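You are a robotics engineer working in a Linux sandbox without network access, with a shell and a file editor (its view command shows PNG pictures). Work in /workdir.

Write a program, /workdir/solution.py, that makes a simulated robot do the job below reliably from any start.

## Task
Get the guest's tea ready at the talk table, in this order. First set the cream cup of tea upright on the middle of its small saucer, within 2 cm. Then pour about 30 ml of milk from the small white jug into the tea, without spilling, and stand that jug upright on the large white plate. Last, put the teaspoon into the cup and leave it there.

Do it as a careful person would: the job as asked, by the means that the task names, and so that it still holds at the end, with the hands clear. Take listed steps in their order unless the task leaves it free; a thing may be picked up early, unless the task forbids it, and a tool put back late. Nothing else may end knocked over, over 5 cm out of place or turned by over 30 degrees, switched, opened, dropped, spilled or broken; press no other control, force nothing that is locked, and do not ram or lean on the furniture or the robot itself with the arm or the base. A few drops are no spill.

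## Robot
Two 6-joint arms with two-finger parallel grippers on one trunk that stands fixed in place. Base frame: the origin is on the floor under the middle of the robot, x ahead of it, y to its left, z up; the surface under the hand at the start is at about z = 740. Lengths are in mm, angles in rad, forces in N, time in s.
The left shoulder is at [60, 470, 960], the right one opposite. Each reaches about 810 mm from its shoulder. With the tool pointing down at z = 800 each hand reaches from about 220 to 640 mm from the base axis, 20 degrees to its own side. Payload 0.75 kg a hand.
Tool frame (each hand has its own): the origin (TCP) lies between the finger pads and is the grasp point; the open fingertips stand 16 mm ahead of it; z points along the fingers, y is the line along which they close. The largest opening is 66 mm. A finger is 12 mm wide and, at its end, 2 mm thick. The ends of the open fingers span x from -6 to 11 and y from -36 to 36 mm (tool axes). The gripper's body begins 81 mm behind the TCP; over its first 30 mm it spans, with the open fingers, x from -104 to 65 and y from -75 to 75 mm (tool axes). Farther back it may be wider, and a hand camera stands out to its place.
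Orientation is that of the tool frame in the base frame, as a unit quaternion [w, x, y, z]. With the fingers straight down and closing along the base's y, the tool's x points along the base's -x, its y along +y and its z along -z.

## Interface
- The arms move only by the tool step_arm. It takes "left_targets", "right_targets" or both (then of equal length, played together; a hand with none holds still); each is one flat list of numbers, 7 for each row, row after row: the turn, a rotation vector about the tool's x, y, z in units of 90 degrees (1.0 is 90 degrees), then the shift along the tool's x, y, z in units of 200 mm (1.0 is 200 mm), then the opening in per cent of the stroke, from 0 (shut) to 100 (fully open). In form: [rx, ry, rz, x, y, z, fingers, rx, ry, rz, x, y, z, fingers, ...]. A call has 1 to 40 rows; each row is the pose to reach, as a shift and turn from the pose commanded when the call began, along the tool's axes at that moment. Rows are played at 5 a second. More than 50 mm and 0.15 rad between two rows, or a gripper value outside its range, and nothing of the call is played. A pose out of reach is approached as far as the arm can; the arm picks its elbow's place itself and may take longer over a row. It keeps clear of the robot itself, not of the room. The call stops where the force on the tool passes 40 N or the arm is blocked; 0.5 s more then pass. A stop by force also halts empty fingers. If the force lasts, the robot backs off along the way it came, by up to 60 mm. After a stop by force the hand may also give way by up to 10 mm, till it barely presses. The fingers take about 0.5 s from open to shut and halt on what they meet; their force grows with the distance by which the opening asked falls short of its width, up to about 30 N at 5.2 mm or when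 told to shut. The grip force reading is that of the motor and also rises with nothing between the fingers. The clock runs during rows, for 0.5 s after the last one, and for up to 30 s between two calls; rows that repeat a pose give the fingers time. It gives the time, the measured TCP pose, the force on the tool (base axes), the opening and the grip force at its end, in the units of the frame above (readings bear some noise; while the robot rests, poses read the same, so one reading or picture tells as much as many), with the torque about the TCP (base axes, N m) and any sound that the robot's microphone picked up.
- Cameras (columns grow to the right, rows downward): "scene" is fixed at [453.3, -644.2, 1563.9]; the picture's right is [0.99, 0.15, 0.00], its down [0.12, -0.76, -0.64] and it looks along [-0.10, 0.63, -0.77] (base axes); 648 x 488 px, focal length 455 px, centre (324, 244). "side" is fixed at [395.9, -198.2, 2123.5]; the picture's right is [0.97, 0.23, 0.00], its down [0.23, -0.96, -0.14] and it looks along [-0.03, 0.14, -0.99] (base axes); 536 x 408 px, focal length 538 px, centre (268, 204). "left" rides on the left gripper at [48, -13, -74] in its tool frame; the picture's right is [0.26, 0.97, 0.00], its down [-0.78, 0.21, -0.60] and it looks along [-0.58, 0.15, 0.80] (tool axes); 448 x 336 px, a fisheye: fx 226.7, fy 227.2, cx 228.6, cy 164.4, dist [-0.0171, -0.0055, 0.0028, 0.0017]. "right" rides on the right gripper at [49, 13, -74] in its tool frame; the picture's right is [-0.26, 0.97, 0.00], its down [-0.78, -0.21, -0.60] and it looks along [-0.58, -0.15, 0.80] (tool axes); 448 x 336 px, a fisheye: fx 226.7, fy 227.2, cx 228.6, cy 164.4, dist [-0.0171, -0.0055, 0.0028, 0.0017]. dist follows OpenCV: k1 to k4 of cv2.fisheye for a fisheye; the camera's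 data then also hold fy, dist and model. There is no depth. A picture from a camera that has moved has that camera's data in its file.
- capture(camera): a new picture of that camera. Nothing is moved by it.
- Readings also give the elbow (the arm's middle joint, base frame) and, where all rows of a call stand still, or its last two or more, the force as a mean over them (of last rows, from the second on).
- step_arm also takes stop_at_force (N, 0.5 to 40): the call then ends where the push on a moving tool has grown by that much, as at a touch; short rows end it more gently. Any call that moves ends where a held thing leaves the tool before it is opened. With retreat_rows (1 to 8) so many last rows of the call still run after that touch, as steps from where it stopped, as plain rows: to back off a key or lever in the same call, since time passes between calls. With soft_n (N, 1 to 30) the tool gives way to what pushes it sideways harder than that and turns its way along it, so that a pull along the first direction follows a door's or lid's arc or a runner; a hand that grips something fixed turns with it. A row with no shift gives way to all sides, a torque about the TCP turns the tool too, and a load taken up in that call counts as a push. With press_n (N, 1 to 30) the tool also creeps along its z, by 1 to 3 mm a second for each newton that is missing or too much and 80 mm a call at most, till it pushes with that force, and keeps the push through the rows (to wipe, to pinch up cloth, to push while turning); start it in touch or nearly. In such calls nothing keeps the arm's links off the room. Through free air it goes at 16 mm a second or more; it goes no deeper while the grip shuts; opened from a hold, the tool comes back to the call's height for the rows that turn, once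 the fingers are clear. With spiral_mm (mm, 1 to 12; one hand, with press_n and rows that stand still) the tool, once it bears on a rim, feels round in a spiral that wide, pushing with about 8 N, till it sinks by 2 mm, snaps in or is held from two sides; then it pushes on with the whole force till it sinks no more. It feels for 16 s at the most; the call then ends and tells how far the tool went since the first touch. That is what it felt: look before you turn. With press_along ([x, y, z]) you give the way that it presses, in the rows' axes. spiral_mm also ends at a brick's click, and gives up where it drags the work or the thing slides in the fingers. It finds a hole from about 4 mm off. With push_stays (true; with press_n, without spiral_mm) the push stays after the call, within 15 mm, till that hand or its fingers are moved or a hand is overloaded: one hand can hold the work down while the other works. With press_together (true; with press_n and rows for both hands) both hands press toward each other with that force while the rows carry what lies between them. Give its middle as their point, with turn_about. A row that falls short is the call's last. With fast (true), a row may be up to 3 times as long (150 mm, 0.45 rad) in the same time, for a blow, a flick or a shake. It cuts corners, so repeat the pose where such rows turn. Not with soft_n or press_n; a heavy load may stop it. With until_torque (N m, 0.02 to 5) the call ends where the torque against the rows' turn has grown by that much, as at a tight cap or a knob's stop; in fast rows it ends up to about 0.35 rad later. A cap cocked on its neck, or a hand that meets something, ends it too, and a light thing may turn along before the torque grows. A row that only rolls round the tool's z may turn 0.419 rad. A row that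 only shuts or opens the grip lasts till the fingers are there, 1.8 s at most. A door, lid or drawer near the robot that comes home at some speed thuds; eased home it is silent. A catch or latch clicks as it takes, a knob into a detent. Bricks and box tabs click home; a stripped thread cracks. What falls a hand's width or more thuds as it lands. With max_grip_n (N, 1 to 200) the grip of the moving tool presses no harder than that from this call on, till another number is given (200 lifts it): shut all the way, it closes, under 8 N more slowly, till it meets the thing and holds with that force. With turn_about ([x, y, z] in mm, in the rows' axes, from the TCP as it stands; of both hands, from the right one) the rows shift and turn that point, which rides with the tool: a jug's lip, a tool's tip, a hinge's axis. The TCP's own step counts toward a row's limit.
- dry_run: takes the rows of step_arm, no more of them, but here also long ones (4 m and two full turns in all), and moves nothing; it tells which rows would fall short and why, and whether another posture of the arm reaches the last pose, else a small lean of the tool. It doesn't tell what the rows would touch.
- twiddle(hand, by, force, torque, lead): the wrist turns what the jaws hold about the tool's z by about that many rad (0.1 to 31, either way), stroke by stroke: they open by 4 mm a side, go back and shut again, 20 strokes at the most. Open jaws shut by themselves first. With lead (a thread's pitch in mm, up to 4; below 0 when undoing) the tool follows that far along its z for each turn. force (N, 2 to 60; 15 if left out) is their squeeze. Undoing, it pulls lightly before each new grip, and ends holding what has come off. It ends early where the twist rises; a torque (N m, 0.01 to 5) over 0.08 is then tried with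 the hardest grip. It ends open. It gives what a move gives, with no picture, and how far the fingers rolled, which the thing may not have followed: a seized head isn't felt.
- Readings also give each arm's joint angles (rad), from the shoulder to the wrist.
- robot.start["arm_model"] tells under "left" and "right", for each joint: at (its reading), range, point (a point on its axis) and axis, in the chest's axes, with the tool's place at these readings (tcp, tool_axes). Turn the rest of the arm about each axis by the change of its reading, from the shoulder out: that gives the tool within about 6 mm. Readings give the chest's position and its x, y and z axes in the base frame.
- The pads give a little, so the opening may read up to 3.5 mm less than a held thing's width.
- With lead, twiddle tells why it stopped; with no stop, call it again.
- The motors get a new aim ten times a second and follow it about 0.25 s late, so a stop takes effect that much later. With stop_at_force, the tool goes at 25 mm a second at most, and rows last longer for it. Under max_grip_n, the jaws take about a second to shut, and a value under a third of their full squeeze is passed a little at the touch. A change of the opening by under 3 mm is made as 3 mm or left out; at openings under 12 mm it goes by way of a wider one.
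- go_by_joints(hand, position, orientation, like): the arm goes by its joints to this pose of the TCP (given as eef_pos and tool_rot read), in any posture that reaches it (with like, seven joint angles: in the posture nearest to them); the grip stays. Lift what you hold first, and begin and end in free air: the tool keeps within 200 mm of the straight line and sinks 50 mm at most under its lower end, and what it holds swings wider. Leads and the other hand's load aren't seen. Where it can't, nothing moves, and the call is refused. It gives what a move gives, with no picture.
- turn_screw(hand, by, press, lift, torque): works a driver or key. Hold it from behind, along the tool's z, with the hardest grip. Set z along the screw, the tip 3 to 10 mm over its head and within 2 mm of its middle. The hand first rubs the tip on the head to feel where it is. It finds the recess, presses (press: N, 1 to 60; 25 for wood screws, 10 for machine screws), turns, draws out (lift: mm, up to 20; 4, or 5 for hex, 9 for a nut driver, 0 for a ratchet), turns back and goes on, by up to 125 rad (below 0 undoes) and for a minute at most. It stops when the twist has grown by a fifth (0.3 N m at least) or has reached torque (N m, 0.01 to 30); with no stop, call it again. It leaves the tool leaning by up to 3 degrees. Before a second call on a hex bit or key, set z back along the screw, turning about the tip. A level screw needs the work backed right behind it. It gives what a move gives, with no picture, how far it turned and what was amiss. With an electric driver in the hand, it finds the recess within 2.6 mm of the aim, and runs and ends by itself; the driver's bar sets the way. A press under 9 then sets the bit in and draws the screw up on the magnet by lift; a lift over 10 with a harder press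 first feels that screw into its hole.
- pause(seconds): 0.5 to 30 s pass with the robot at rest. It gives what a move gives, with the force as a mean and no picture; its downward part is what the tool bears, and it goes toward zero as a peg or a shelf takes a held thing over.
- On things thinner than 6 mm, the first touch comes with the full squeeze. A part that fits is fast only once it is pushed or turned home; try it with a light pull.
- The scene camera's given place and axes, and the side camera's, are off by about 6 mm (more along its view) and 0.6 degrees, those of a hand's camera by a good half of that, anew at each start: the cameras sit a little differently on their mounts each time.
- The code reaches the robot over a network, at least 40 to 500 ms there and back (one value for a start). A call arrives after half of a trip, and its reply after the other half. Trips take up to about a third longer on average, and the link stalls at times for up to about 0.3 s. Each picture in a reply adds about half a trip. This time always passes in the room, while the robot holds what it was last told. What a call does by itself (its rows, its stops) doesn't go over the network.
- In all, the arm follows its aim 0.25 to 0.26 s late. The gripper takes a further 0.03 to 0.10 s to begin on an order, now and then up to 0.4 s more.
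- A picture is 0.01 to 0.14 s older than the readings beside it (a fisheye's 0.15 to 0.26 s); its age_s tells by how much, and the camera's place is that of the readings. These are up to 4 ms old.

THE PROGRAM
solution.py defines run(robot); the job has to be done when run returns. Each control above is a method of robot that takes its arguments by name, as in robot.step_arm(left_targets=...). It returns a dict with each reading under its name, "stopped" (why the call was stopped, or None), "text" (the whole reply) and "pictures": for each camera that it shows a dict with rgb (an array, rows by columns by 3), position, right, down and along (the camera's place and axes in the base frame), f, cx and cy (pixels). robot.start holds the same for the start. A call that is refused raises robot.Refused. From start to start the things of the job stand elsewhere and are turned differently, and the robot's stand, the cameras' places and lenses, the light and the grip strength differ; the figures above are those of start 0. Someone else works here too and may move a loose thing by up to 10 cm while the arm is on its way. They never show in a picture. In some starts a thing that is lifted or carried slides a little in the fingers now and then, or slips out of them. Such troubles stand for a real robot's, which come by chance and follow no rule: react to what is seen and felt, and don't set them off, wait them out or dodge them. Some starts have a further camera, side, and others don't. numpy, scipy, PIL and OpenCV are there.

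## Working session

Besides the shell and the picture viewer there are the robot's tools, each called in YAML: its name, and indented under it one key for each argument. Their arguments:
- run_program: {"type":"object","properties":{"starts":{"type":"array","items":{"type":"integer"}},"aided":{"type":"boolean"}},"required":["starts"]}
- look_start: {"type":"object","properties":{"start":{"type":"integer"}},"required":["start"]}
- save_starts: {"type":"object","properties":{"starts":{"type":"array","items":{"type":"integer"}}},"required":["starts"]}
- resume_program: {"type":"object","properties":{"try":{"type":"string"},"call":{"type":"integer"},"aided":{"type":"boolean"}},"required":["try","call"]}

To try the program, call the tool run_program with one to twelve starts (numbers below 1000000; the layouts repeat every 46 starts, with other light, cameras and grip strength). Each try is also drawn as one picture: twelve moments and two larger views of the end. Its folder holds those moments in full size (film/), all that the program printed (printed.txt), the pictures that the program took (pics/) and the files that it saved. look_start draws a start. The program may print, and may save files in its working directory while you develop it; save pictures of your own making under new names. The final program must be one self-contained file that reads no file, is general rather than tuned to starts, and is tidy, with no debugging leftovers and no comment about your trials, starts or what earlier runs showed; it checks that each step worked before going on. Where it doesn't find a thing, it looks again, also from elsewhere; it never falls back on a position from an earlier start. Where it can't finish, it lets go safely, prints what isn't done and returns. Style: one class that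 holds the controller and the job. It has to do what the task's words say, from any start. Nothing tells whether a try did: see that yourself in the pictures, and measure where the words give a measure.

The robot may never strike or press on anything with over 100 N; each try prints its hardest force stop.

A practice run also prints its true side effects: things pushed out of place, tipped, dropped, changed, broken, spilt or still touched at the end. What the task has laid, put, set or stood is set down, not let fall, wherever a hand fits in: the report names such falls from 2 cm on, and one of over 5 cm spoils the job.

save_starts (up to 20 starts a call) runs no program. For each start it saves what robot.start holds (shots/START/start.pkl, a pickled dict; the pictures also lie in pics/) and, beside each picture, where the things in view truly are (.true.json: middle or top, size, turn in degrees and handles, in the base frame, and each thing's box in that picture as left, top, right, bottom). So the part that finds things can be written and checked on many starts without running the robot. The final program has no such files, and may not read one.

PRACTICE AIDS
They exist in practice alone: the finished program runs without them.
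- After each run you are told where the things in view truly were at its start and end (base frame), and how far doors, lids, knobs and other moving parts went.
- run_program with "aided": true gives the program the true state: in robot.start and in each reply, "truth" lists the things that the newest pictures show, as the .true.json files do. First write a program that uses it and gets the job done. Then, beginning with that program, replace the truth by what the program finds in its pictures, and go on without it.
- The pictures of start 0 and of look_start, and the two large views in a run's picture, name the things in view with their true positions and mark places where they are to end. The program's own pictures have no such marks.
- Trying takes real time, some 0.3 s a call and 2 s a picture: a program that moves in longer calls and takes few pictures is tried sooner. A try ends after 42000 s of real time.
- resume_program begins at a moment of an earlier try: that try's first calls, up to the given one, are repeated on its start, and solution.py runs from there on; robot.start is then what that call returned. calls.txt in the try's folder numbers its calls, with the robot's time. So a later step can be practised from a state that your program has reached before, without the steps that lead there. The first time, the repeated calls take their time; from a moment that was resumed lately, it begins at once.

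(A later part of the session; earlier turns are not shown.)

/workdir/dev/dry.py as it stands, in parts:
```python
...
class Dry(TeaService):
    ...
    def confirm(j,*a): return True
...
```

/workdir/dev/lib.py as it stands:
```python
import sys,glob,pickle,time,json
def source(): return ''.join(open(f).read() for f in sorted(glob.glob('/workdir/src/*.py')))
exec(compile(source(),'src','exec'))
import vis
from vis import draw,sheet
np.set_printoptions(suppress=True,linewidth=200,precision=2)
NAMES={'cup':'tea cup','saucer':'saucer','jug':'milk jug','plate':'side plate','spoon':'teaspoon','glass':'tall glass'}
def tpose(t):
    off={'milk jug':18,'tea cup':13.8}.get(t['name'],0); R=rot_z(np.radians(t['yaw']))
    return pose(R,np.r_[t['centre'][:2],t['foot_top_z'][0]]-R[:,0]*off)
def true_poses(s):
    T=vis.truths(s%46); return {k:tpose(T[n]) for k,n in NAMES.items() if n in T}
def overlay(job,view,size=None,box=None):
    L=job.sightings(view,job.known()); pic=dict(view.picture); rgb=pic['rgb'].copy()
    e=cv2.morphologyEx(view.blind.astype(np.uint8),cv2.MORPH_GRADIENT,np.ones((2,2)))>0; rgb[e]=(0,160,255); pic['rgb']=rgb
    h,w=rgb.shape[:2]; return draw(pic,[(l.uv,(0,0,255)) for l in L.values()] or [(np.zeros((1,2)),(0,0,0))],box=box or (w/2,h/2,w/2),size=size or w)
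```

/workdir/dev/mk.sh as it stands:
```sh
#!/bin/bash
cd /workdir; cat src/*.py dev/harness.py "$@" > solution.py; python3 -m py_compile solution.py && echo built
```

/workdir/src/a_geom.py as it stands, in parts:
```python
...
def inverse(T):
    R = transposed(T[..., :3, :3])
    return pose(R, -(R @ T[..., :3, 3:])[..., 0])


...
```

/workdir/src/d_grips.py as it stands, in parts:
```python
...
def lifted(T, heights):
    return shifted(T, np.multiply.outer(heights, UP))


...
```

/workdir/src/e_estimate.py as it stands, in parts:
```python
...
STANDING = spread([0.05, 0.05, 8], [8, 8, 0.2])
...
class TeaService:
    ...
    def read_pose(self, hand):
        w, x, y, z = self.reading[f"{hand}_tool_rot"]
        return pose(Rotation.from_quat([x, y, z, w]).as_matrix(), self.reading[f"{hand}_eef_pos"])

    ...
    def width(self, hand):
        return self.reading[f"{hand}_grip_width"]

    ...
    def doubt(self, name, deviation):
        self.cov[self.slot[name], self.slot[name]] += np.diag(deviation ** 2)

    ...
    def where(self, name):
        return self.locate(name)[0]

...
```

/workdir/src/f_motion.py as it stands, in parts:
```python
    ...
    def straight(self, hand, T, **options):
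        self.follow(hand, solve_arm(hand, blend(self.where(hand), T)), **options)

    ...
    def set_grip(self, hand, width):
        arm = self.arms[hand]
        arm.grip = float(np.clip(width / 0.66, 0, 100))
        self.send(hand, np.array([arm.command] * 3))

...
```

```bash
cd /workdir/dev && export OMP_NUM_THREADS=1 && awk '$1>=101 && $1<=300' ../runs/027_start2/trace.txt | grep -v "^[0-9]* s[ic][de]" | cut -c1-165; cat h7.py; python3 h7.py 9 027_start2
```

```text
101 PICK jug right sector123 az-160 pitch50 xz-0.6 risk0
106 right confirm jug61 gla25 | jug [ 576.7 -173.   790. ] y154 t0.0 | d[ 3.7 -4.  -0. ] y154 t0 w65.9
111 right confirm jug41 gla58 | jug [ 576.7 -173.3  790. ] y154 t0.0 | d[ 3.7 -4.3 -0. ] y154 t0 w30.0
115 right pick jug44 | jug [ 576.7 -173.3  790. ] y154 t0.0 | d[ 3.7 -4.3 -0. ] y154 t0 w30.0
120 right check_hold jug46 gla45 | jug [ 575.2 -175.1  817.1] y155 t4.5 | d[ 5.2 -4.1 -1.9] y157 t4 w5.7
124 CARRY jug [327.4 -21.2 767.6] risk5
128 right check_hold cup51 sau6 jug47 pla18 | jug [ 423.3 -127.6  817.8] y153 t2.2 | d[ 5.3 -2.6 -0.2] y155 t2 w5.7
136 right check_hold cup32 sau8 jug41 pla46 spo63 | jug [312.6 -13.3 816.1] y150 t1.0 | d[ 5.6 -2.3 -0.9] y152 t0 w5.7
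148 right check_hold cup58 sau13 jug37 pla59 spo59 | jug [364.5  57.3 853.1] y149 t32.4 | d[ 6.5 -2.7 -0.9] y151 t35 w5.7
152 left pour_watched cup51 sau62 jug40 pla69 gla21 | jug [366.2  56.1 853.5] y149 t33.2 | d[ 7.2 -3.9 -0.5] y151 t35 w65.9
152 TEA 42.54 ml0.0 tilt33.1 far199 el36 t316.6
162 right check_hold cup7 sau17 jug34 pla49 spo71 | jug [378.2  59.2 851.7] y139 t28.9 | d[ 5.2 -4.8  0.7] y140 t30 w4.2
172 HITCH the jug slid in the fingers
176 FOUND ['scene'] [0.83] cup [448.5  -6.6 781.8] y-105 t0.1 | d[ 5.5 -4.6 -0.2] y-105 t0
182 right check_hold cup52 sau6 jug52 pla60 spo78 gla24 | jug [330.6 -12.4 795.5] y146 t4.7 | d[ 5.6 -3.4  0.5] y148 t4 w3.8
185 right check_hold cup44 sau9 jug53 pla61 spo74 gla19 | jug [326.7 -13.7 790.6] y149 t0.3 | d[ 5.7 -3.7  0.6] y151 t0 w3.8
190 right set_down cup56 sau17 jug60 pla61 spo70 gla37 | jug [326.5 -14.  790. ] y150 t0.3 | d[ 5.5 -4.   0. ] y150 t0 w65.7
194 PICK jug right sector42 az-40 pitch70 xz-0.3 risk0
198 right confirm cup50 sau47 jug46 spo58 | jug [326.3 -13.9 789.9] y150 t0.1 | d[ 5.3 -3.9 -0.1] y150 t0 w65.7
205 right confirm cup54 sau56 jug48 spo62 | jug [326.4 -13.8 789.9] y150 t0.0 | d[ 5.4 -3.8 -0.1] y150 t0 w29.8
212 right pick cup54 sau72 jug51 spo63 | jug [326.3 -13.8 789.9] y150 t0.1 | d[ 5.3 -3.8 -0.1] y150 t0 w29.8
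217 right check_hold cup55 sau61 jug52 spo70 | jug [323.7 -16.3 818. ] y156 t1.4 | d[ 5.7 -3.3  0. ] y156 t1 w5.0
221 CARRY jug [332.  -25.2 767.7] risk4
225 right check_hold cup51 sau45 jug55 spo85 | jug [323.5 -12.9 816.8] y128 t0.9 | d[ 5.5 -2.9 -0.2] y128 t1 w5.0
233 right check_hold cup40 sau25 jug53 spo85 gla49 | jug [327.   -7.3 815.6] y105 t0.3 | d[ 6.  -3.3 -0.4] y105 t1 w5.0
242 right check_hold cup49 sau7 jug36 | jug [426.9  97.3 849.4] y105 t34.4 | d[ 6.9 -3.7 -0.6] y104 t34 w5.0
246 left pour_watched cup59 sau64 jug55 pla66 | jug [426.4  96.7 848.9] y105 t34.6 | d[ 6.4 -4.3 -0.1] y104 t34 w65.9
246 TEA 42.61 ml0.3 tilt34.6 far246 el30 t527.1
254 right check_hold cup47 sau6 jug47 | jug [428.1  89.  856.3] y105 t43.8 | d[ 7.1 -6.   1.3] y103 t44 w5.0
256 left measure cup44 sau46 jug51 pla64 | jug [428.7  89.8 856.2] y105 t43.6 | d[ 7.7 -5.2  0.2] y103 t44 w65.9
256 TEA 42.28 ml-1.2 tilt43.6 far245 el30 t552.0
263 right check_hold cup18 sau13 jug46 | jug [428.1  90.4 862.1] y105 t48.6 | d[ 7.1 -4.6  2.1] y102 t49 w5.0
265 left measure cup50 sau45 jug50 pla67 | jug [428.1  90.6 860.8] y105 t48.5 | d[ 7.1 -5.4 -0.2] y102 t49 w65.9
265 TEA 45.66 ml14.7 tilt48.5 far244 el30 t572.9
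272 right check_hold cup21 sau15 jug45 | jug [429.   90.3 861.7] y104 t51.0 | d[ 8.  -4.7  1.7] y102 t51 w5.0
274 left measure cup52 sau54 jug49 pla68 | jug [428.8  90.7 860.7] y104 t50.8 | d[ 6.8 -5.3  0.7] y102 t51 w65.9
274 TEA 47.51 ml23.4 tilt50.8 far243 el29 t591.3
281 right check_hold cup40 sau11 jug46 | jug [428.9  88.7 860.5] y104 t51.8 | d[ 6.9 -5.3  0.5] y102 t52 w5.0
283 left measure cup49 sau47 jug46 pla63 | jug [429.3  89.5 860.9] y105 t51.7 | d[ 7.3 -5.5 -0.1] y102 t52 w65.9
283 TEA 48.80 ml29.4 tilt51.7 far243 el29 t608.7
292 right check_hold cup45 sau25 jug55 spo83 gla39 | jug [329.3  -7.  818.4] y105 t2.7 | d[ 5.3 -3.  -0.6] y105 t3 w4.8
294 CARRY jug [ 383.2 -262.5  774.7] risk0
298 right check_hold cup51 sau56 jug52 pla18 spo81 | jug [ 358.9 -121.2  829.1] y76 t1.2 | d[ 3.9 -4.2 -0.9] y75 t1 w4.8
from lib import *
# h7.py n RUN..: last n gauge pictures of each run
o=[]; n=int(sys.argv[1])
for run in sys.argv[2:]:
  for d in sorted(glob.glob('/workdir/runs/'+run+'*'*('_' not in run))):
    L=pickle.load(open(d+'/log.pkl','rb')); I=[i for i,e in enumerate(L) if 'tea_eye' in e]
    for i in (I[-n:] if n>0 else I[:-n]):
        e=L[i]; pic=list(e['r']['pictures'].values())[0]; J=e['poses']['jug']; c=apply(e['poses']['cup'],[0,0,25])+25*unit(J[:3,0]*[1,1,0]); size=300; u=project(pic,e['eye'],c); h=115*pic['f']/norm(c-e['eye'][:3,3]); k=size/2/h
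        dd=unit(project(pic,e['eye'],c+UP)-u); R=np.array([[-dd[1],dd[0]],[-dd[0],-dd[1]]]); M=np.c_[k*R,size/2-k*R@u]; im=cv2.warpAffine(pic['rgb'][:,:,::-1].copy(),M,(size,size),flags=cv2.INTER_CUBIC)
        cv2.putText(im,f"{d[14:]} {i} t{pour_tilt(J)/DEG:.0f}",(5,15),0,0.5,(0,0,255),1); o.append(im)
sheet(o,abs(n) if abs(n)>2 else 6)
```

View /workdir/dev/v.png

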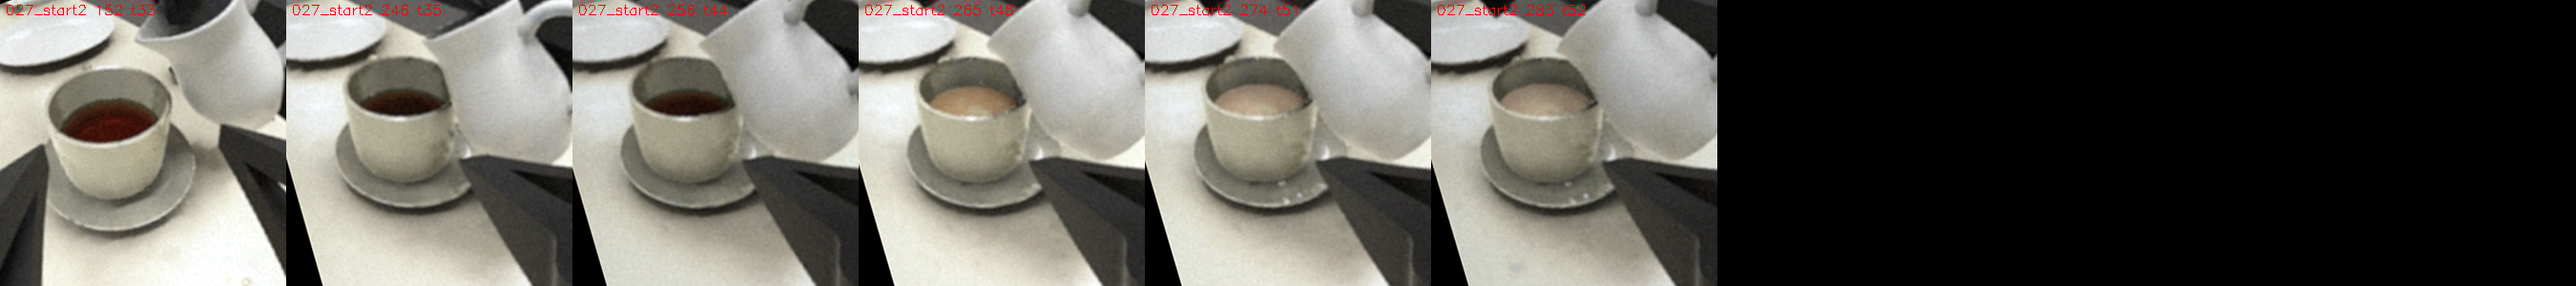

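```bash
cd /workdir/dev && export OMP_NUM_THREADS=1; grep -h -m1 TEA ../runs/027_start*/trace.txt; python3 j1.py 019 021 026 027 2>&1 | grep " cup " | cut -c1-150; cat x8.py
```

```text
226 TEA 44.15 ml0.0 tilt32.0 far254 el44 t479.3
242 TEA 43.30 ml0.0 tilt38.7 far254 el24 t562.0
152 TEA 42.54 ml0.0 tilt33.1 far199 el36 t316.6
201 TEA 44.15 ml0.0 tilt33.9 far201 el38 t507.4
132 TEA 44.25 ml0.0 tilt31.4 far252 el26 t308.1
019_4 cup -81 az0 50 xz0.6 F22 m69t0 5.4/y1/e-2 4.3/y8/e-2
019_4 cup -51 az30 50 xz0.6 F22 m59t0 6.1/y1/e-2 6.1/y3/e-1
019_7 cup 105 az20 70 xz0.3 F33 m60t0 3.1/y-3/e-0
019_7 cup 41 az-40 50 xz0.6 F33 m63t0 6.5/y1/e-2
021_1 cup -112 az-30 60 xz0.5 F32 m63t0 4.7/y2/e-1
021_16 cup -91 az-10 50 xz0.6 F33 m45t0 6.8/y-1/e-6 6.8/y4/e-2 6.5/y6/e1
021_20 cup -128 az150 60 xz0.5 F26 m57t0 5.3/y0/e-0
021_34 cup 91 az10 50 xz0.6 F25 m60t0 6.1/y8/e-0
021_7 cup -37 az50 80 xz-0.2 F33 m64t0 3.1/y0/e-1
021_7 cup -139 az140 50 xz0.6 F33 m71t0
021_7 cup -140 az140 45 xz0.7 F33 m70t0 6.8/y2/e-2 6.8/y4/e-2
021_9 cup -82 az0 60 xz0.5 F33 m70t0 4.6/y1/e-1
026_11 cup -104 az-20 70 xz0.3 F33 m68t0 5.0/y1/e-4 5.0/y3/e-0
026_13 cup -149 az130 50 xz0.6 F25 m43t1 5.4/y4/e-2 5.3/y5/e0
026_14 cup -89 az-170 50 xz0.6 F31 m59t0 5.5/y4/e-2 5.5/y6/e-1 5.1/y9/e-2
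026_2 cup -104 az-20 70 xz0.3 F33 m53t0 4.6/y0/e-1
026_3 cup -139 az140 50 xz0.6 F23 m62t0 5.8/y8/e-1
026_8 cup -179 az100 50 xz0.6 F22 m58t0 5.6/y-0/e-3 5.6/y3/e-1
027_10 cup 89 az170 50 xz-0.6 F33 m38t0 5.1/y-2/e-1
027_13 cup -81 az0 50 xz-0.6 F25 m44t0 3.2/y0/e0
027_13 cup 91 az10 50 xz-0.6 F25 m44t0
027_13 cup -169 az110 50 xz-0.6 F25 m41t0 5.3/y1/e0
027_2 cup -104 az-20 70 xz-0.3 F33 m46t0 4.6/y0/e0
027_2 cup 164 az80 70 xz-0.3 F33 m45t0 3.1/y-0/e0
027_26 cup -151 az-70 50 xz-0.6 F33 m46t0 5.5/y-2/e-0
027_5 cup -100 az-180 45 xz-0.7 F33 m45t0
027_6 cup -89 az-170 50 xz-0.6 F33 m45t0 5.1/y-2/e-0

RESUME='019_start4',202
def experiment(j):
    j.focus='jug'; hand=j.holder('jug'); watcher=other_than(hand); S=j.steps_of(POURING,hand); J=j.where('jug')
    k=int(round(pour_tilt(J)/(5*DEG))); steps=min(S,key=lambda s: norm(twist_between(s[k],J)*spread(1/DEG**2,1))+norm(s[0,:2,3]-[425,-58.5]))
    e=j.old[187]; first=list(e['r']['pictures'].values())[0]; seen_from=inverse(e['poses']['cup'])@e['eye']; j.shapes['cup']=cup_shape(); j.tea_before=44.35
    def measure(after):
        j.views.clear(); j.doubt_grip('jug',.3,.2); v=j.look(watcher,after); j.tea_level(v,seen_from@inverse(stated_pose(first))@stated_pose(v.picture))
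    for aim in (56.9,59.5):
        j.tilt_jug(steps,aim*DEG,6)
        for i in range(8): measure(0.5 if i<5 else 2)
    j.tilt_jug(steps,50*DEG,6)
    for i in range(4): measure(0.5)
    j.tilt_jug(steps,DRY_TILT,12)
    for i in range(2): measure(1.5)
```

```bash
cd /workdir && export OMP_NUM_THREADS=1 && cat > dev/x11.py <<'EOF'

RESUME='027_start13',21
def experiment(j):
    h='left'; grasp=inverse(j.old[21]['poses']['cup'])@j.old[21]['poses'][h]
    def tell(tag):
        r=j.robot.capture(camera=h); t=[t for t in r['truth'] if t['name']=='tea cup']
        print(tag,f"t{j.reading['time_s']:.0f} z{j.read_pose(h)[2,3]:.0f} w{j.width(h)} F{j.reading[h+'_finger_force']}",t and (t[0]['centre'],t[0]['tilt']))
    for k in range(4):
        j.set_grip(h,0); tell(f'{k} shut'); j.arms[h].load=.35; T=j.where(h)
        for z in ((30,) if k%2 else (7,14,21,30)):
            try: j.straight(h,lifted(T,z),pace=6,within=6)
            except Hitch as e: print(e); break
            tell(f'  up{z}')
        j.straight(h,lifted(T,0),pace=6,within=None); j.arms[h].load=0; j.set_grip(h,32); j.straight(h,lifted(T,30),pace=10,within=3)
        j.doubt('cup',STANDING); j.confirm('cup',h); j.straight(h,lifted(j.where('cup'),30)@grasp,pace=10,within=1.5); j.straight(h,j.where('cup')@grasp,pace=6,within=1.5)
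EOF
dev/mk.sh dev/x11.py
```

```text
built
```

resume_program:
  try: "027_start13"
  call: 21
  aided: true

```text
start 13: the program ran to its end; ended at 175 s after 65 calls; force stops 0; side effects: none; picture: runs/028_start13/film.png
truly, at the start (base frame, mm): tea cup middle [553.0, 195.0, 777.0], turned -90.0 degrees; saucer middle [552.0, 21.0, 751.0], turned 54.0 degrees; milk jug middle [617.0, -278.0, 790.0], turned -78.0 degrees; side plate middle [416.0, -237.0, 750.0], turned 154.0 degrees; teaspoon middle [353.0, 141.0, 747.0], turned 112.0 degrees; dove colour leaf middle [536.0, 388.0, 742.0], turned to 0.0 degrees (shut 0.0, open 360.0); mist colour leaf middle [550.0, 378.0, 742.0], turned to 0.0 degrees (shut 0.0, open 360.0); paper colour leaf middle [525.0, 401.0, 743.0], turned to 0.0 degrees (shut 0.0, open 360.0); salt colour leaf middle [566.0, 373.0, 742.0], turned to 0.0 degrees (shut 0.0, open 360.0); cool whites fan deck cover middle [517.0, 418.0, 743.0], turned to 0.0 degrees (shut 0.0, open 360.0); cool whites fan deck middle [517.0, 418.0, 743.0], turned -165.0 degrees; mixed whites fan deck cover middle [407.0, 465.0, 747.0], turned to 0.0 degrees (shut 0.0, open 360.0); salt colour leaf middle [407.0, 464.0, 747.0], turned to 0.0 degrees (shut 0.0, open 360.0); snow colour leaf middle [407.0, 464.0, 746.0], turned to 0.0 degrees (shut 0.0, open 360.0); chalk colour leaf middle [407.0, 464.0, 744.0], turned to 0.0 degrees (shut 0.0, open 360.0); almond colour leaf middle [407.0, 464.0, 743.0], turned to 0.0 degrees (shut 0.0, open 360.0)
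truly, at the end (base frame, mm): tea cup middle [558.0, 194.0, 777.0], turned -76.0 degrees; saucer middle [552.0, 21.0, 751.0], turned 54.0 degrees; milk jug middle [617.0, -278.0, 790.0], turned -78.0 degrees; side plate middle [416.0, -237.0, 750.0], turned 154.0 degrees; teaspoon middle [353.0, 141.0, 747.0], turned 112.0 degrees; salt colour leaf middle [566.0, 373.0, 742.0], turned to 0.0 degrees (shut 0.0, open 360.0); mist colour leaf middle [550.0, 378.0, 742.0], turned to 0.0 degrees (shut 0.0, open 360.0); cloud colour leaf middle [584.0, 372.0, 741.0], turned to 0.0 degrees (shut 0.0, open 360.0); dove colour leaf middle [536.0, 388.0, 742.0], turned to 0.0 degrees (shut 0.0, open 360.0); frost colour leaf middle [600.0, 376.0, 741.0], turned to -0.0 degrees (shut 0.0, open 360.0); paper colour leaf middle [525.0, 401.0, 743.0], turned to 0.0 degrees (shut 0.0, open 360.0); snow colour leaf middle [615.0, 385.0, 741.0], turned to -0.0 degrees (shut 0.0, open 360.0); cool whites fan deck cover middle [517.0, 418.0, 743.0], turned to 0.0 degrees (shut 0.0, open 360.0); mixed whites fan deck cover middle [407.0, 465.0, 747.0], turned to 0.0 degrees (shut 0.0, open 360.0); flyer middle [373.0, -513.0, 760.0], its own corners [[322.0, -407.0, 760.0], [319.0, -617.0, 760.0], [424.0, -619.0, 760.0], [427.0, -409.0, 760.0]], 100% lying open; paint pot lid middle [513.0, -707.0, 969.0], turned -110.0 degrees
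truly, parts that move: dove colour leaf turns from 0 (shut) to 360 (open) degrees: 0 at the start, 0 to 0 on the way, 0 at the end; mist colour leaf turns from 0 (shut) to 360 (open) degrees: 0 at the start, 0 to 0 on the way, 0 at the end; paper colour leaf turns from 0 (shut) to 360 (open) degrees: 0 at the start, 0 to 0 on the way, 0 at the end; salt colour leaf turns from 0 (shut) to 360 (open) degrees: 0 at the start, 0 to 0 on the way, 0 at the end; cool whites fan deck cover turns from 0 (shut) to 360 (open) degrees: 0 at the start, 0 to 0 on the way, 0 at the end; mixed whites fan deck cover turns from 0 (shut) to 360 (open) degrees: 0 at the start, 0 to 0 on the way, 0 at the end; salt colour leaf turns from 0 (shut) to 360 (open) degrees: 0 at the start, 0 to 0 on the way, 0 at the end; snow colour leaf turns from 0 (shut) to 360 (open) degrees: 0 at the start, 0 to 0 on the way, -0 at the end
0 shut t78 z802 w4.6 F24.6 ([553.0, 196.0, 777.0], 1)
  up7 t80 z810 w4.6 F25.1 ([551.0, 196.0, 784.0], 2)
  up14 t83 z820 w3.1 F24.9 ([552.0, 194.0, 777.0], 2)
  up21 t85 z825 w3.1 F25.3 ([550.0, 195.0, 779.0], 6)
  up30 t87 z828 w3.1 F25.0 ([548.0, 195.0, 781.0], 8)
1 shut t107 z801 w5.8 F24.9 ([557.0, 193.0, 777.0], 1)
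  up30 t110 z832 w3.2 F24.5 ([551.0, 192.0, 781.0], 13)
2 shut t131 z800 w4.8 F25.0 ([561.0, 191.0, 778.0], 2)
  up7 t133 z803 w4.8 F25.2 ([559.0, 192.0, 779.0], 2)
  up14 t135 z814 w4.8 F25.1 ([560.0, 192.0, 790.0], 2)
  up21 t136 z820 w4.8 F25.7 ([559.0, 192.0, 796.0], 2)
  up30 t138 z828 w4.8 F24.7 ([559.0, 192.0, 803.0], 2)
3 shut t156 z802 w4.4 F25.6 ([558.0, 194.0, 777.0], 2)
  up30 t159 z829 w4.4 F25.1 ([557.0, 195.0, 805.0], 1)
poured 0.0 real 350s cpu 9s
```

```bash
cd /workdir; wc -l src/*.py
```

```text
  121 src/a_geom.py
  180 src/b_vision.py
  102 src/c_shapes.py
  200 src/d_arm.py
  115 src/d_grips.py
  328 src/e_estimate.py
  115 src/e_find.py
  193 src/f_motion.py
  156 src/g_plan.py
  286 src/h_job.py
 1796 total
```

```bash
cd /workdir; cat src/h_job.py
```

```text
    # ------------------------------------------------------------ taking and setting down

    def gripping(self, name):
        low, high = GRASPS[name].widths
        return low <= self.width(self.holder(name)) <= high

    def firm(self, name):
        """Whether a held vessel has neither swung far in the fingers nor slid to their tips."""
        grip, taken = self.value[name], self.arms[self.holder(name)].taken
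        return name not in HANDLED or (tilt_of(inverse(taken) @ grip) < SWING_HIGH
                                       and apply(inverse(grip), PAD)[2] < GRASPS[name].brink)

    def check_hold(self, name, *witnesses):
        """Look at a held thing, so that its place in the fingers is known again."""
        witnesses = witnesses if name in HANDLED else ()
        views = [self.look(camera) for camera in (self.holder(name), *witnesses)]
        if not self.gripping(name):
            raise Hitch(f"the {name} left the fingers")
        if any(view.match.get(name, 1) < FOUND for view in views[1:]):
            self.track_held(name, views)

    def pick(self, name, plan):
        hand, planned = plan.hand, self.where(name)

        def above(height):
            return lifted(self.where(name), height) @ plan.grasp

        self.park(other_than(hand))
        self.travel(hand, above(HOVER), within=6)
        for height, pace in ((LIFT, 10), (0, 6)):
            if not self.confirm(name, hand, *self.fixed) or self.moved(name, planned) > NEAR:
                raise Hitch(f"the {name} is not where it was seen")
            if height:
                self.set_grip(hand, GRASPS[name].opening)
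            self.straight(hand, above(height), pace=pace, within=1.5)
        self.look(hand)
        self.settle(hand, above(0), 2.0)
        self.set_grip(hand, 0)
        self.arms[hand].taken = inverse(self.where(hand)) @ self.where(name)
        self.assume(name, self.arms[hand].taken, spread(1, 1), hand)
        if not self.gripping(name):
            raise Hitch(f"the fingers missed the {name}")
        self.arms[hand].load = GRASPS[name].mass
        self.straight(hand, lifted(self.where(hand), LIFT), pace=6, within=6)
        self.check_hold(name, *self.fixed)

    def move_held(self, name, place, **options):
        self.straight(self.holder(name), place @ inverse(self.value[name]), **options)

    def carry(self, name, way):
        """Follow the way leg by leg; False where the thing shifts in the fingers before the last."""
        hand, grip = self.holder(name), self.value[name]
        run = np.r_[0, np.cumsum(stride(hand, way.path) + 1e-6)]
        for leg in pairwise(np.linspace(0, run[-1], int(run[-1] / 190) + 2)):
            if leg[0] and (not self.firm(name) or norm((self.value[name] - grip)[:3, 3]) > 10):
                return False
            self.follow(hand, resampled(way.path, run, np.linspace(*leg, 16)), pace=14, within=12)
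            self.check_hold(name, *self.fixed)
        return True

    def let_go(self, name, place, deviation):
        """Open the fingers and draw them back from a thing that now rests near place."""
        hand = self.holder(name)
        self.assume(name, place, deviation)
        self.arms[hand].load = 0.0
        self.set_grip(hand, GRASPS[name].opening)
        self.withdraw(hand)

    def upright(self, name, z):
        T = self.where(name)
        return pose(rot_z(heading(T[:3, 0])), [*T[:2, 3], z])

    def set_down(self, name, place):
        hand = self.holder(name)
        self.move_held(name, lifted(place, 8), pace=6, within=2.5)
        self.check_hold(name)
        for depth in (1.5, 4, 7):
            self.move_held(name, lifted(place, -depth), pace=4, within=None)
            self.check_hold(name)
            if self.where(name)[2, 3] < place[2, 3] + 2.5:
                break
        self.let_go(name, self.upright(name, place[2, 3]), spread([1, 1, 5], [4, 4, 1]))
        self.look(hand)
        self.park(hand)

    def put_aside(self, name):
        """Stand a held thing on the table right below, or else on the nearest free patch."""
        here, below = self.where(name), self.upright(name, TABLE)
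        far, azimuth = grid([20, 40, 65, 90, 120, 160, 210], np.arange(12) * 30 * DEG)
        around = shifted(below, far[:, None] * level(azimuth))
        clear = (np.clip(around[:, :2, 3], *CLEAR_AREA) == around[:, :2, 3]).all(1)
        for place in [below, *around[clear]]:
            steps = lifted(place, [np.clip(here[2, 3] - TABLE, 8, LIFT), 0])
            way = self.way_to(name, here, goal_at(None, steps[None], ON_TABLE.touching))
            if way:
                if place is not below:
                    self.follow(self.holder(name), way.path, pace=10, within=12)
                return self.set_down(name, place)
        raise Hitch(f"there is no room to put the {name} down")

    def bring(self, name, goal, *later):
        """Get the thing to the goal's first step, if need be by way of stops on the table."""
        self.seek(goal.on)
        for _ in range(16):
            if self.holder(name) and not self.firm(name):
                self.put_aside(name)
            if not self.holder(name):
                self.seek(goal.on)
                self.seek(name)
                plans = [self.plan(name, goal, *later), later and self.plan(name, goal)]
                self.pick(name, self.or_relay(name, goal, safest(plans, 2)))
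                continue
            self.look_around()
            aim = self.where(goal.on)[:3, 3]
            way = self.or_relay(name, goal, self.way_to(name, self.where(name), goal))
            if not self.carry(name, way):
                continue
            if way.goal is not goal:
                self.set_down(name, way.steps[-1])
                continue
            self.seek(goal.on, self.holder(name))
            shift = self.where(goal.on)[:3, 3] - aim
            if norm(shift) < NEAR:
                return shifted(way.steps, shift)
        raise Hitch(f"the {name} did not get to the {goal.on}")

    # ------------------------------------------------------------ the job

    def seated(self, name):
        seat = self.steps_of(SEATS[name])[0, -1]
        return not self.holder(name) and norm((self.where(name) - seat)[:3, 3]) < 12

    def seat(self, name):
        """Stand the cup on the middle of the saucer, or the jug on the plate."""
        goal = SEATS[name]
        if name not in self.value or goal.on not in self.value or not self.seated(name):
            self.set_down(name, self.bring(name, goal)[-1])
        self.seek(name)
        self.seek(goal.on)
        if not self.seated(name):
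            raise Hitch(f"the {name} is off its {goal.on}")

    def tea_level(self, view, eye):
        """Height of the tea where it meets the far wall, seen from eye in the cup's frame."""
        z = np.arange((self.tea_before or TEA_LEVEL - 2) - 3.5, 62, 0.1)
        around = heading(-eye[:3, 3]) + np.linspace(-54, 54, 55) * DEG
        wall = (TEA_RADIUS * level(around) + z[:, None, None] * UP).reshape(-1, 3)
        uv, to_jug = project(view.picture, eye, wall), inverse(self.where("jug")) @ self.where("cup")
        seen = (in_sight(view, uv) & through_mouth(wall, eye[:3, 3], 4.5)
                & ~behind(self.shapes["jug"], apply(to_jug, wall), apply(to_jug, eye[:3, 3]), 8))
        colours = sample(blur(view.rgb, 0.5), uv.reshape(len(z), -1, 2))
        colours = np.ma.array(colours, mask=np.repeat(~seen, 3))
        steps = colours[16:] - colours[:-16]
        change = norm(np.ma.median(steps, 1).filled(0)) * (steps[..., 0].count(1) > 10)
        z, peak = z[8:-8], change.argmax()
        if change[peak] < 7:
            raise Hitch("the tea's level cannot be seen")
        weight = np.maximum(change - 0.6 * change[peak], 0) * (np.abs(z - z[peak]) < 2.5)
        return weight @ z / weight.sum()

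    def tilt_jug(self, steps, end, pace):
        """Tilt the jug along the pouring steps, from where it truly is."""
        hand, jug = self.holder("jug"), self.where("jug")
        share = np.clip(np.linspace(pour_tilt(jug), end, 12), 0, POUR_TILTS[-1]) / POUR_TILTS[1]
        index = np.minimum(share.astype(int), len(steps) - 2)
        poses = [nudged(steps[i], part * twist_between(steps[i], steps[i + 1]))
                 for i, part in zip(index, share - index)]
        astray = twist_between(poses[0], jug)
        poses = [nudged(T, left * astray) for T, left in zip(poses, np.linspace(1, 0, len(poses)))]
        self.follow(hand, solve_arm(hand, poses @ inverse(self.value["jug"])), pace=pace, within=9)

    def check_jug(self):
        self.check_hold("jug")
        if not self.firm("jug"):
            raise Hitch("the jug slid in the fingers")

    def pour_watched(self, steps, watcher):
        """Pour in doses; after each, the other hand's camera reads the level of the tea at rest."""
        def measure():
            view = self.look(watcher, after=1.5)
            if view.match.get("cup", 0) < HELD_MATCH:
                raise Hitch("the cup is not to be seen")
            drift = inverse(stated_pose(first.picture)) @ stated_pose(view.picture)
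            height = self.tea_level(view, seen_from @ drift)
            self.tea_before = self.tea_before or height
            self.poured = (height - self.tea_before) * ML_PER_MM

        first = self.look(watcher, after=1.5)
        seen_from = inverse(self.where("cup")) @ self.where(f"{watcher} camera")
        self.shapes["cup"] = cup_shape()
        self.deepest -= 2 * DEG
        measure()
        while self.poured < MILK - 3 and self.deepest < POUR_TILTS[-1]:
            self.deepest += np.clip((MILK - 1.5 - self.poured) / ML_PER_RAD, 0.4 * DEG, 4.5 * DEG)
            self.tilt_jug(steps, self.deepest, 7)
            self.robot.pause(seconds=2)
            self.tilt_jug(steps, self.deepest - 7 * DEG, 7)
            self.check_jug()
            measure()

    def pour_milk(self):
        steps = self.bring("jug", POURING, SEATS["jug"])
        hand, watcher = self.holder("jug"), other_than(self.holder("jug"))
        self.check_jug()
        try:
            self.tilt_jug(steps, DRY_TILT, 12)
            self.check_jug()
            pour = np.nan_to_num(solve_arm(hand, steps @ inverse(self.value["jug"])))
            if not self.go_to_any(watcher, self.tea_viewpoints(watcher, pour)):
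                raise Hitch("no camera can watch the tea")
            self.pour_watched(steps, watcher)
        finally:
            if self.gripping("jug"):
                if pour_tilt(self.where("jug")) > DRY_TILT + 4 * DEG:
                    self.tilt_jug(steps, DRY_TILT, 12)
                self.park(watcher)
                self.tilt_jug(steps, 0, 14)
        self.check_hold("jug")
        if self.poured < MILK - 6:
            raise Unfinished(f"only {self.poured:.0f} ml of milk went into the tea")

    def add_spoon(self):
        steps = self.bring("spoon", DIPPING)
        hand = self.holder("spoon")
        self.move_held("spoon", steps[0], pace=7, within=3)
        self.move_held("spoon", steps[-1], pace=7, within=None)
        if not self.gripping("spoon"):
            raise Hitch("the spoon left the fingers")
        leaning = rot_z(heading(steps[-1, :3, 0])) @ rot_y(52 * DEG)
        tip = apply(steps[-1], SPOON_TIP) + 6 * level(heading(steps[-1, :3, 0])) - 3 * UP
        self.let_go("spoon", pose(leaning, tip - leaning @ SPOON_TIP), spread([20, 20, 20], 8))
        seen = any(self.look(camera).match.get("spoon", 0) > MATCH for camera in (hand, *self.fixed))
        self.park(hand)
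        if not seen:
            self.forget("spoon")
            raise Hitch("the spoon is not to be seen in the cup")

    def check_seats(self):
        self.look_around()
        for name, goal in SEATS.items():
            if not self.seated(name):
                raise Unfinished(f"the {name} is no longer on its {goal.on}")

    def recover(self):
        """Open a hand that has lost its thing, lift one that has not, and park the free hands."""
        for hand in HANDS:
            for name in self.held_by(hand):
                if not self.gripping(name):
                    self.let_go(name, self.upright(name, TABLE + 2), spread([3, 3, 12], [12, 12, 3]))
                elif self.clearance(hand, self.joints(hand)[None])[0] < 15:
                    self.follow(hand, rising(hand, self.joints(hand), 20), pace=6, within=10)
            if not self.held_by(hand):
                self.park(hand)

    def attempt(self, step):
        self.dead_ends = 0
        for self.setbacks in range(7):
            try:
                if self.setbacks:
                    self.recover()
                return step()
            except Hitch as hitch:
                reason = hitch
        raise Unfinished(reason)

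    def let_go_safely(self):
        self.recover()
        for name in [name for hand in HANDS for name in self.held_by(hand)]:
            self.put_aside(name)

    def run(self):
        steps = {"set the cup on its saucer": lambda: self.seat("cup"),
                 "pour 30 ml of milk into the tea": self.pour_milk,
                 "stand the jug on the plate": lambda: self.seat("jug"),
                 "put the spoon into the cup": self.add_spoon,
                 "leave all in its place": self.check_seats}
        try:
            self.attempt(self.survey)
            for words, step in list(steps.items()):
                self.attempt(step)
                del steps[words]
        except Unfinished as reason:
            with suppress(Unfinished):
                self.attempt(self.let_go_safely)
            print(f"Not done, as {reason}: {'; '.join(steps)}.")
```

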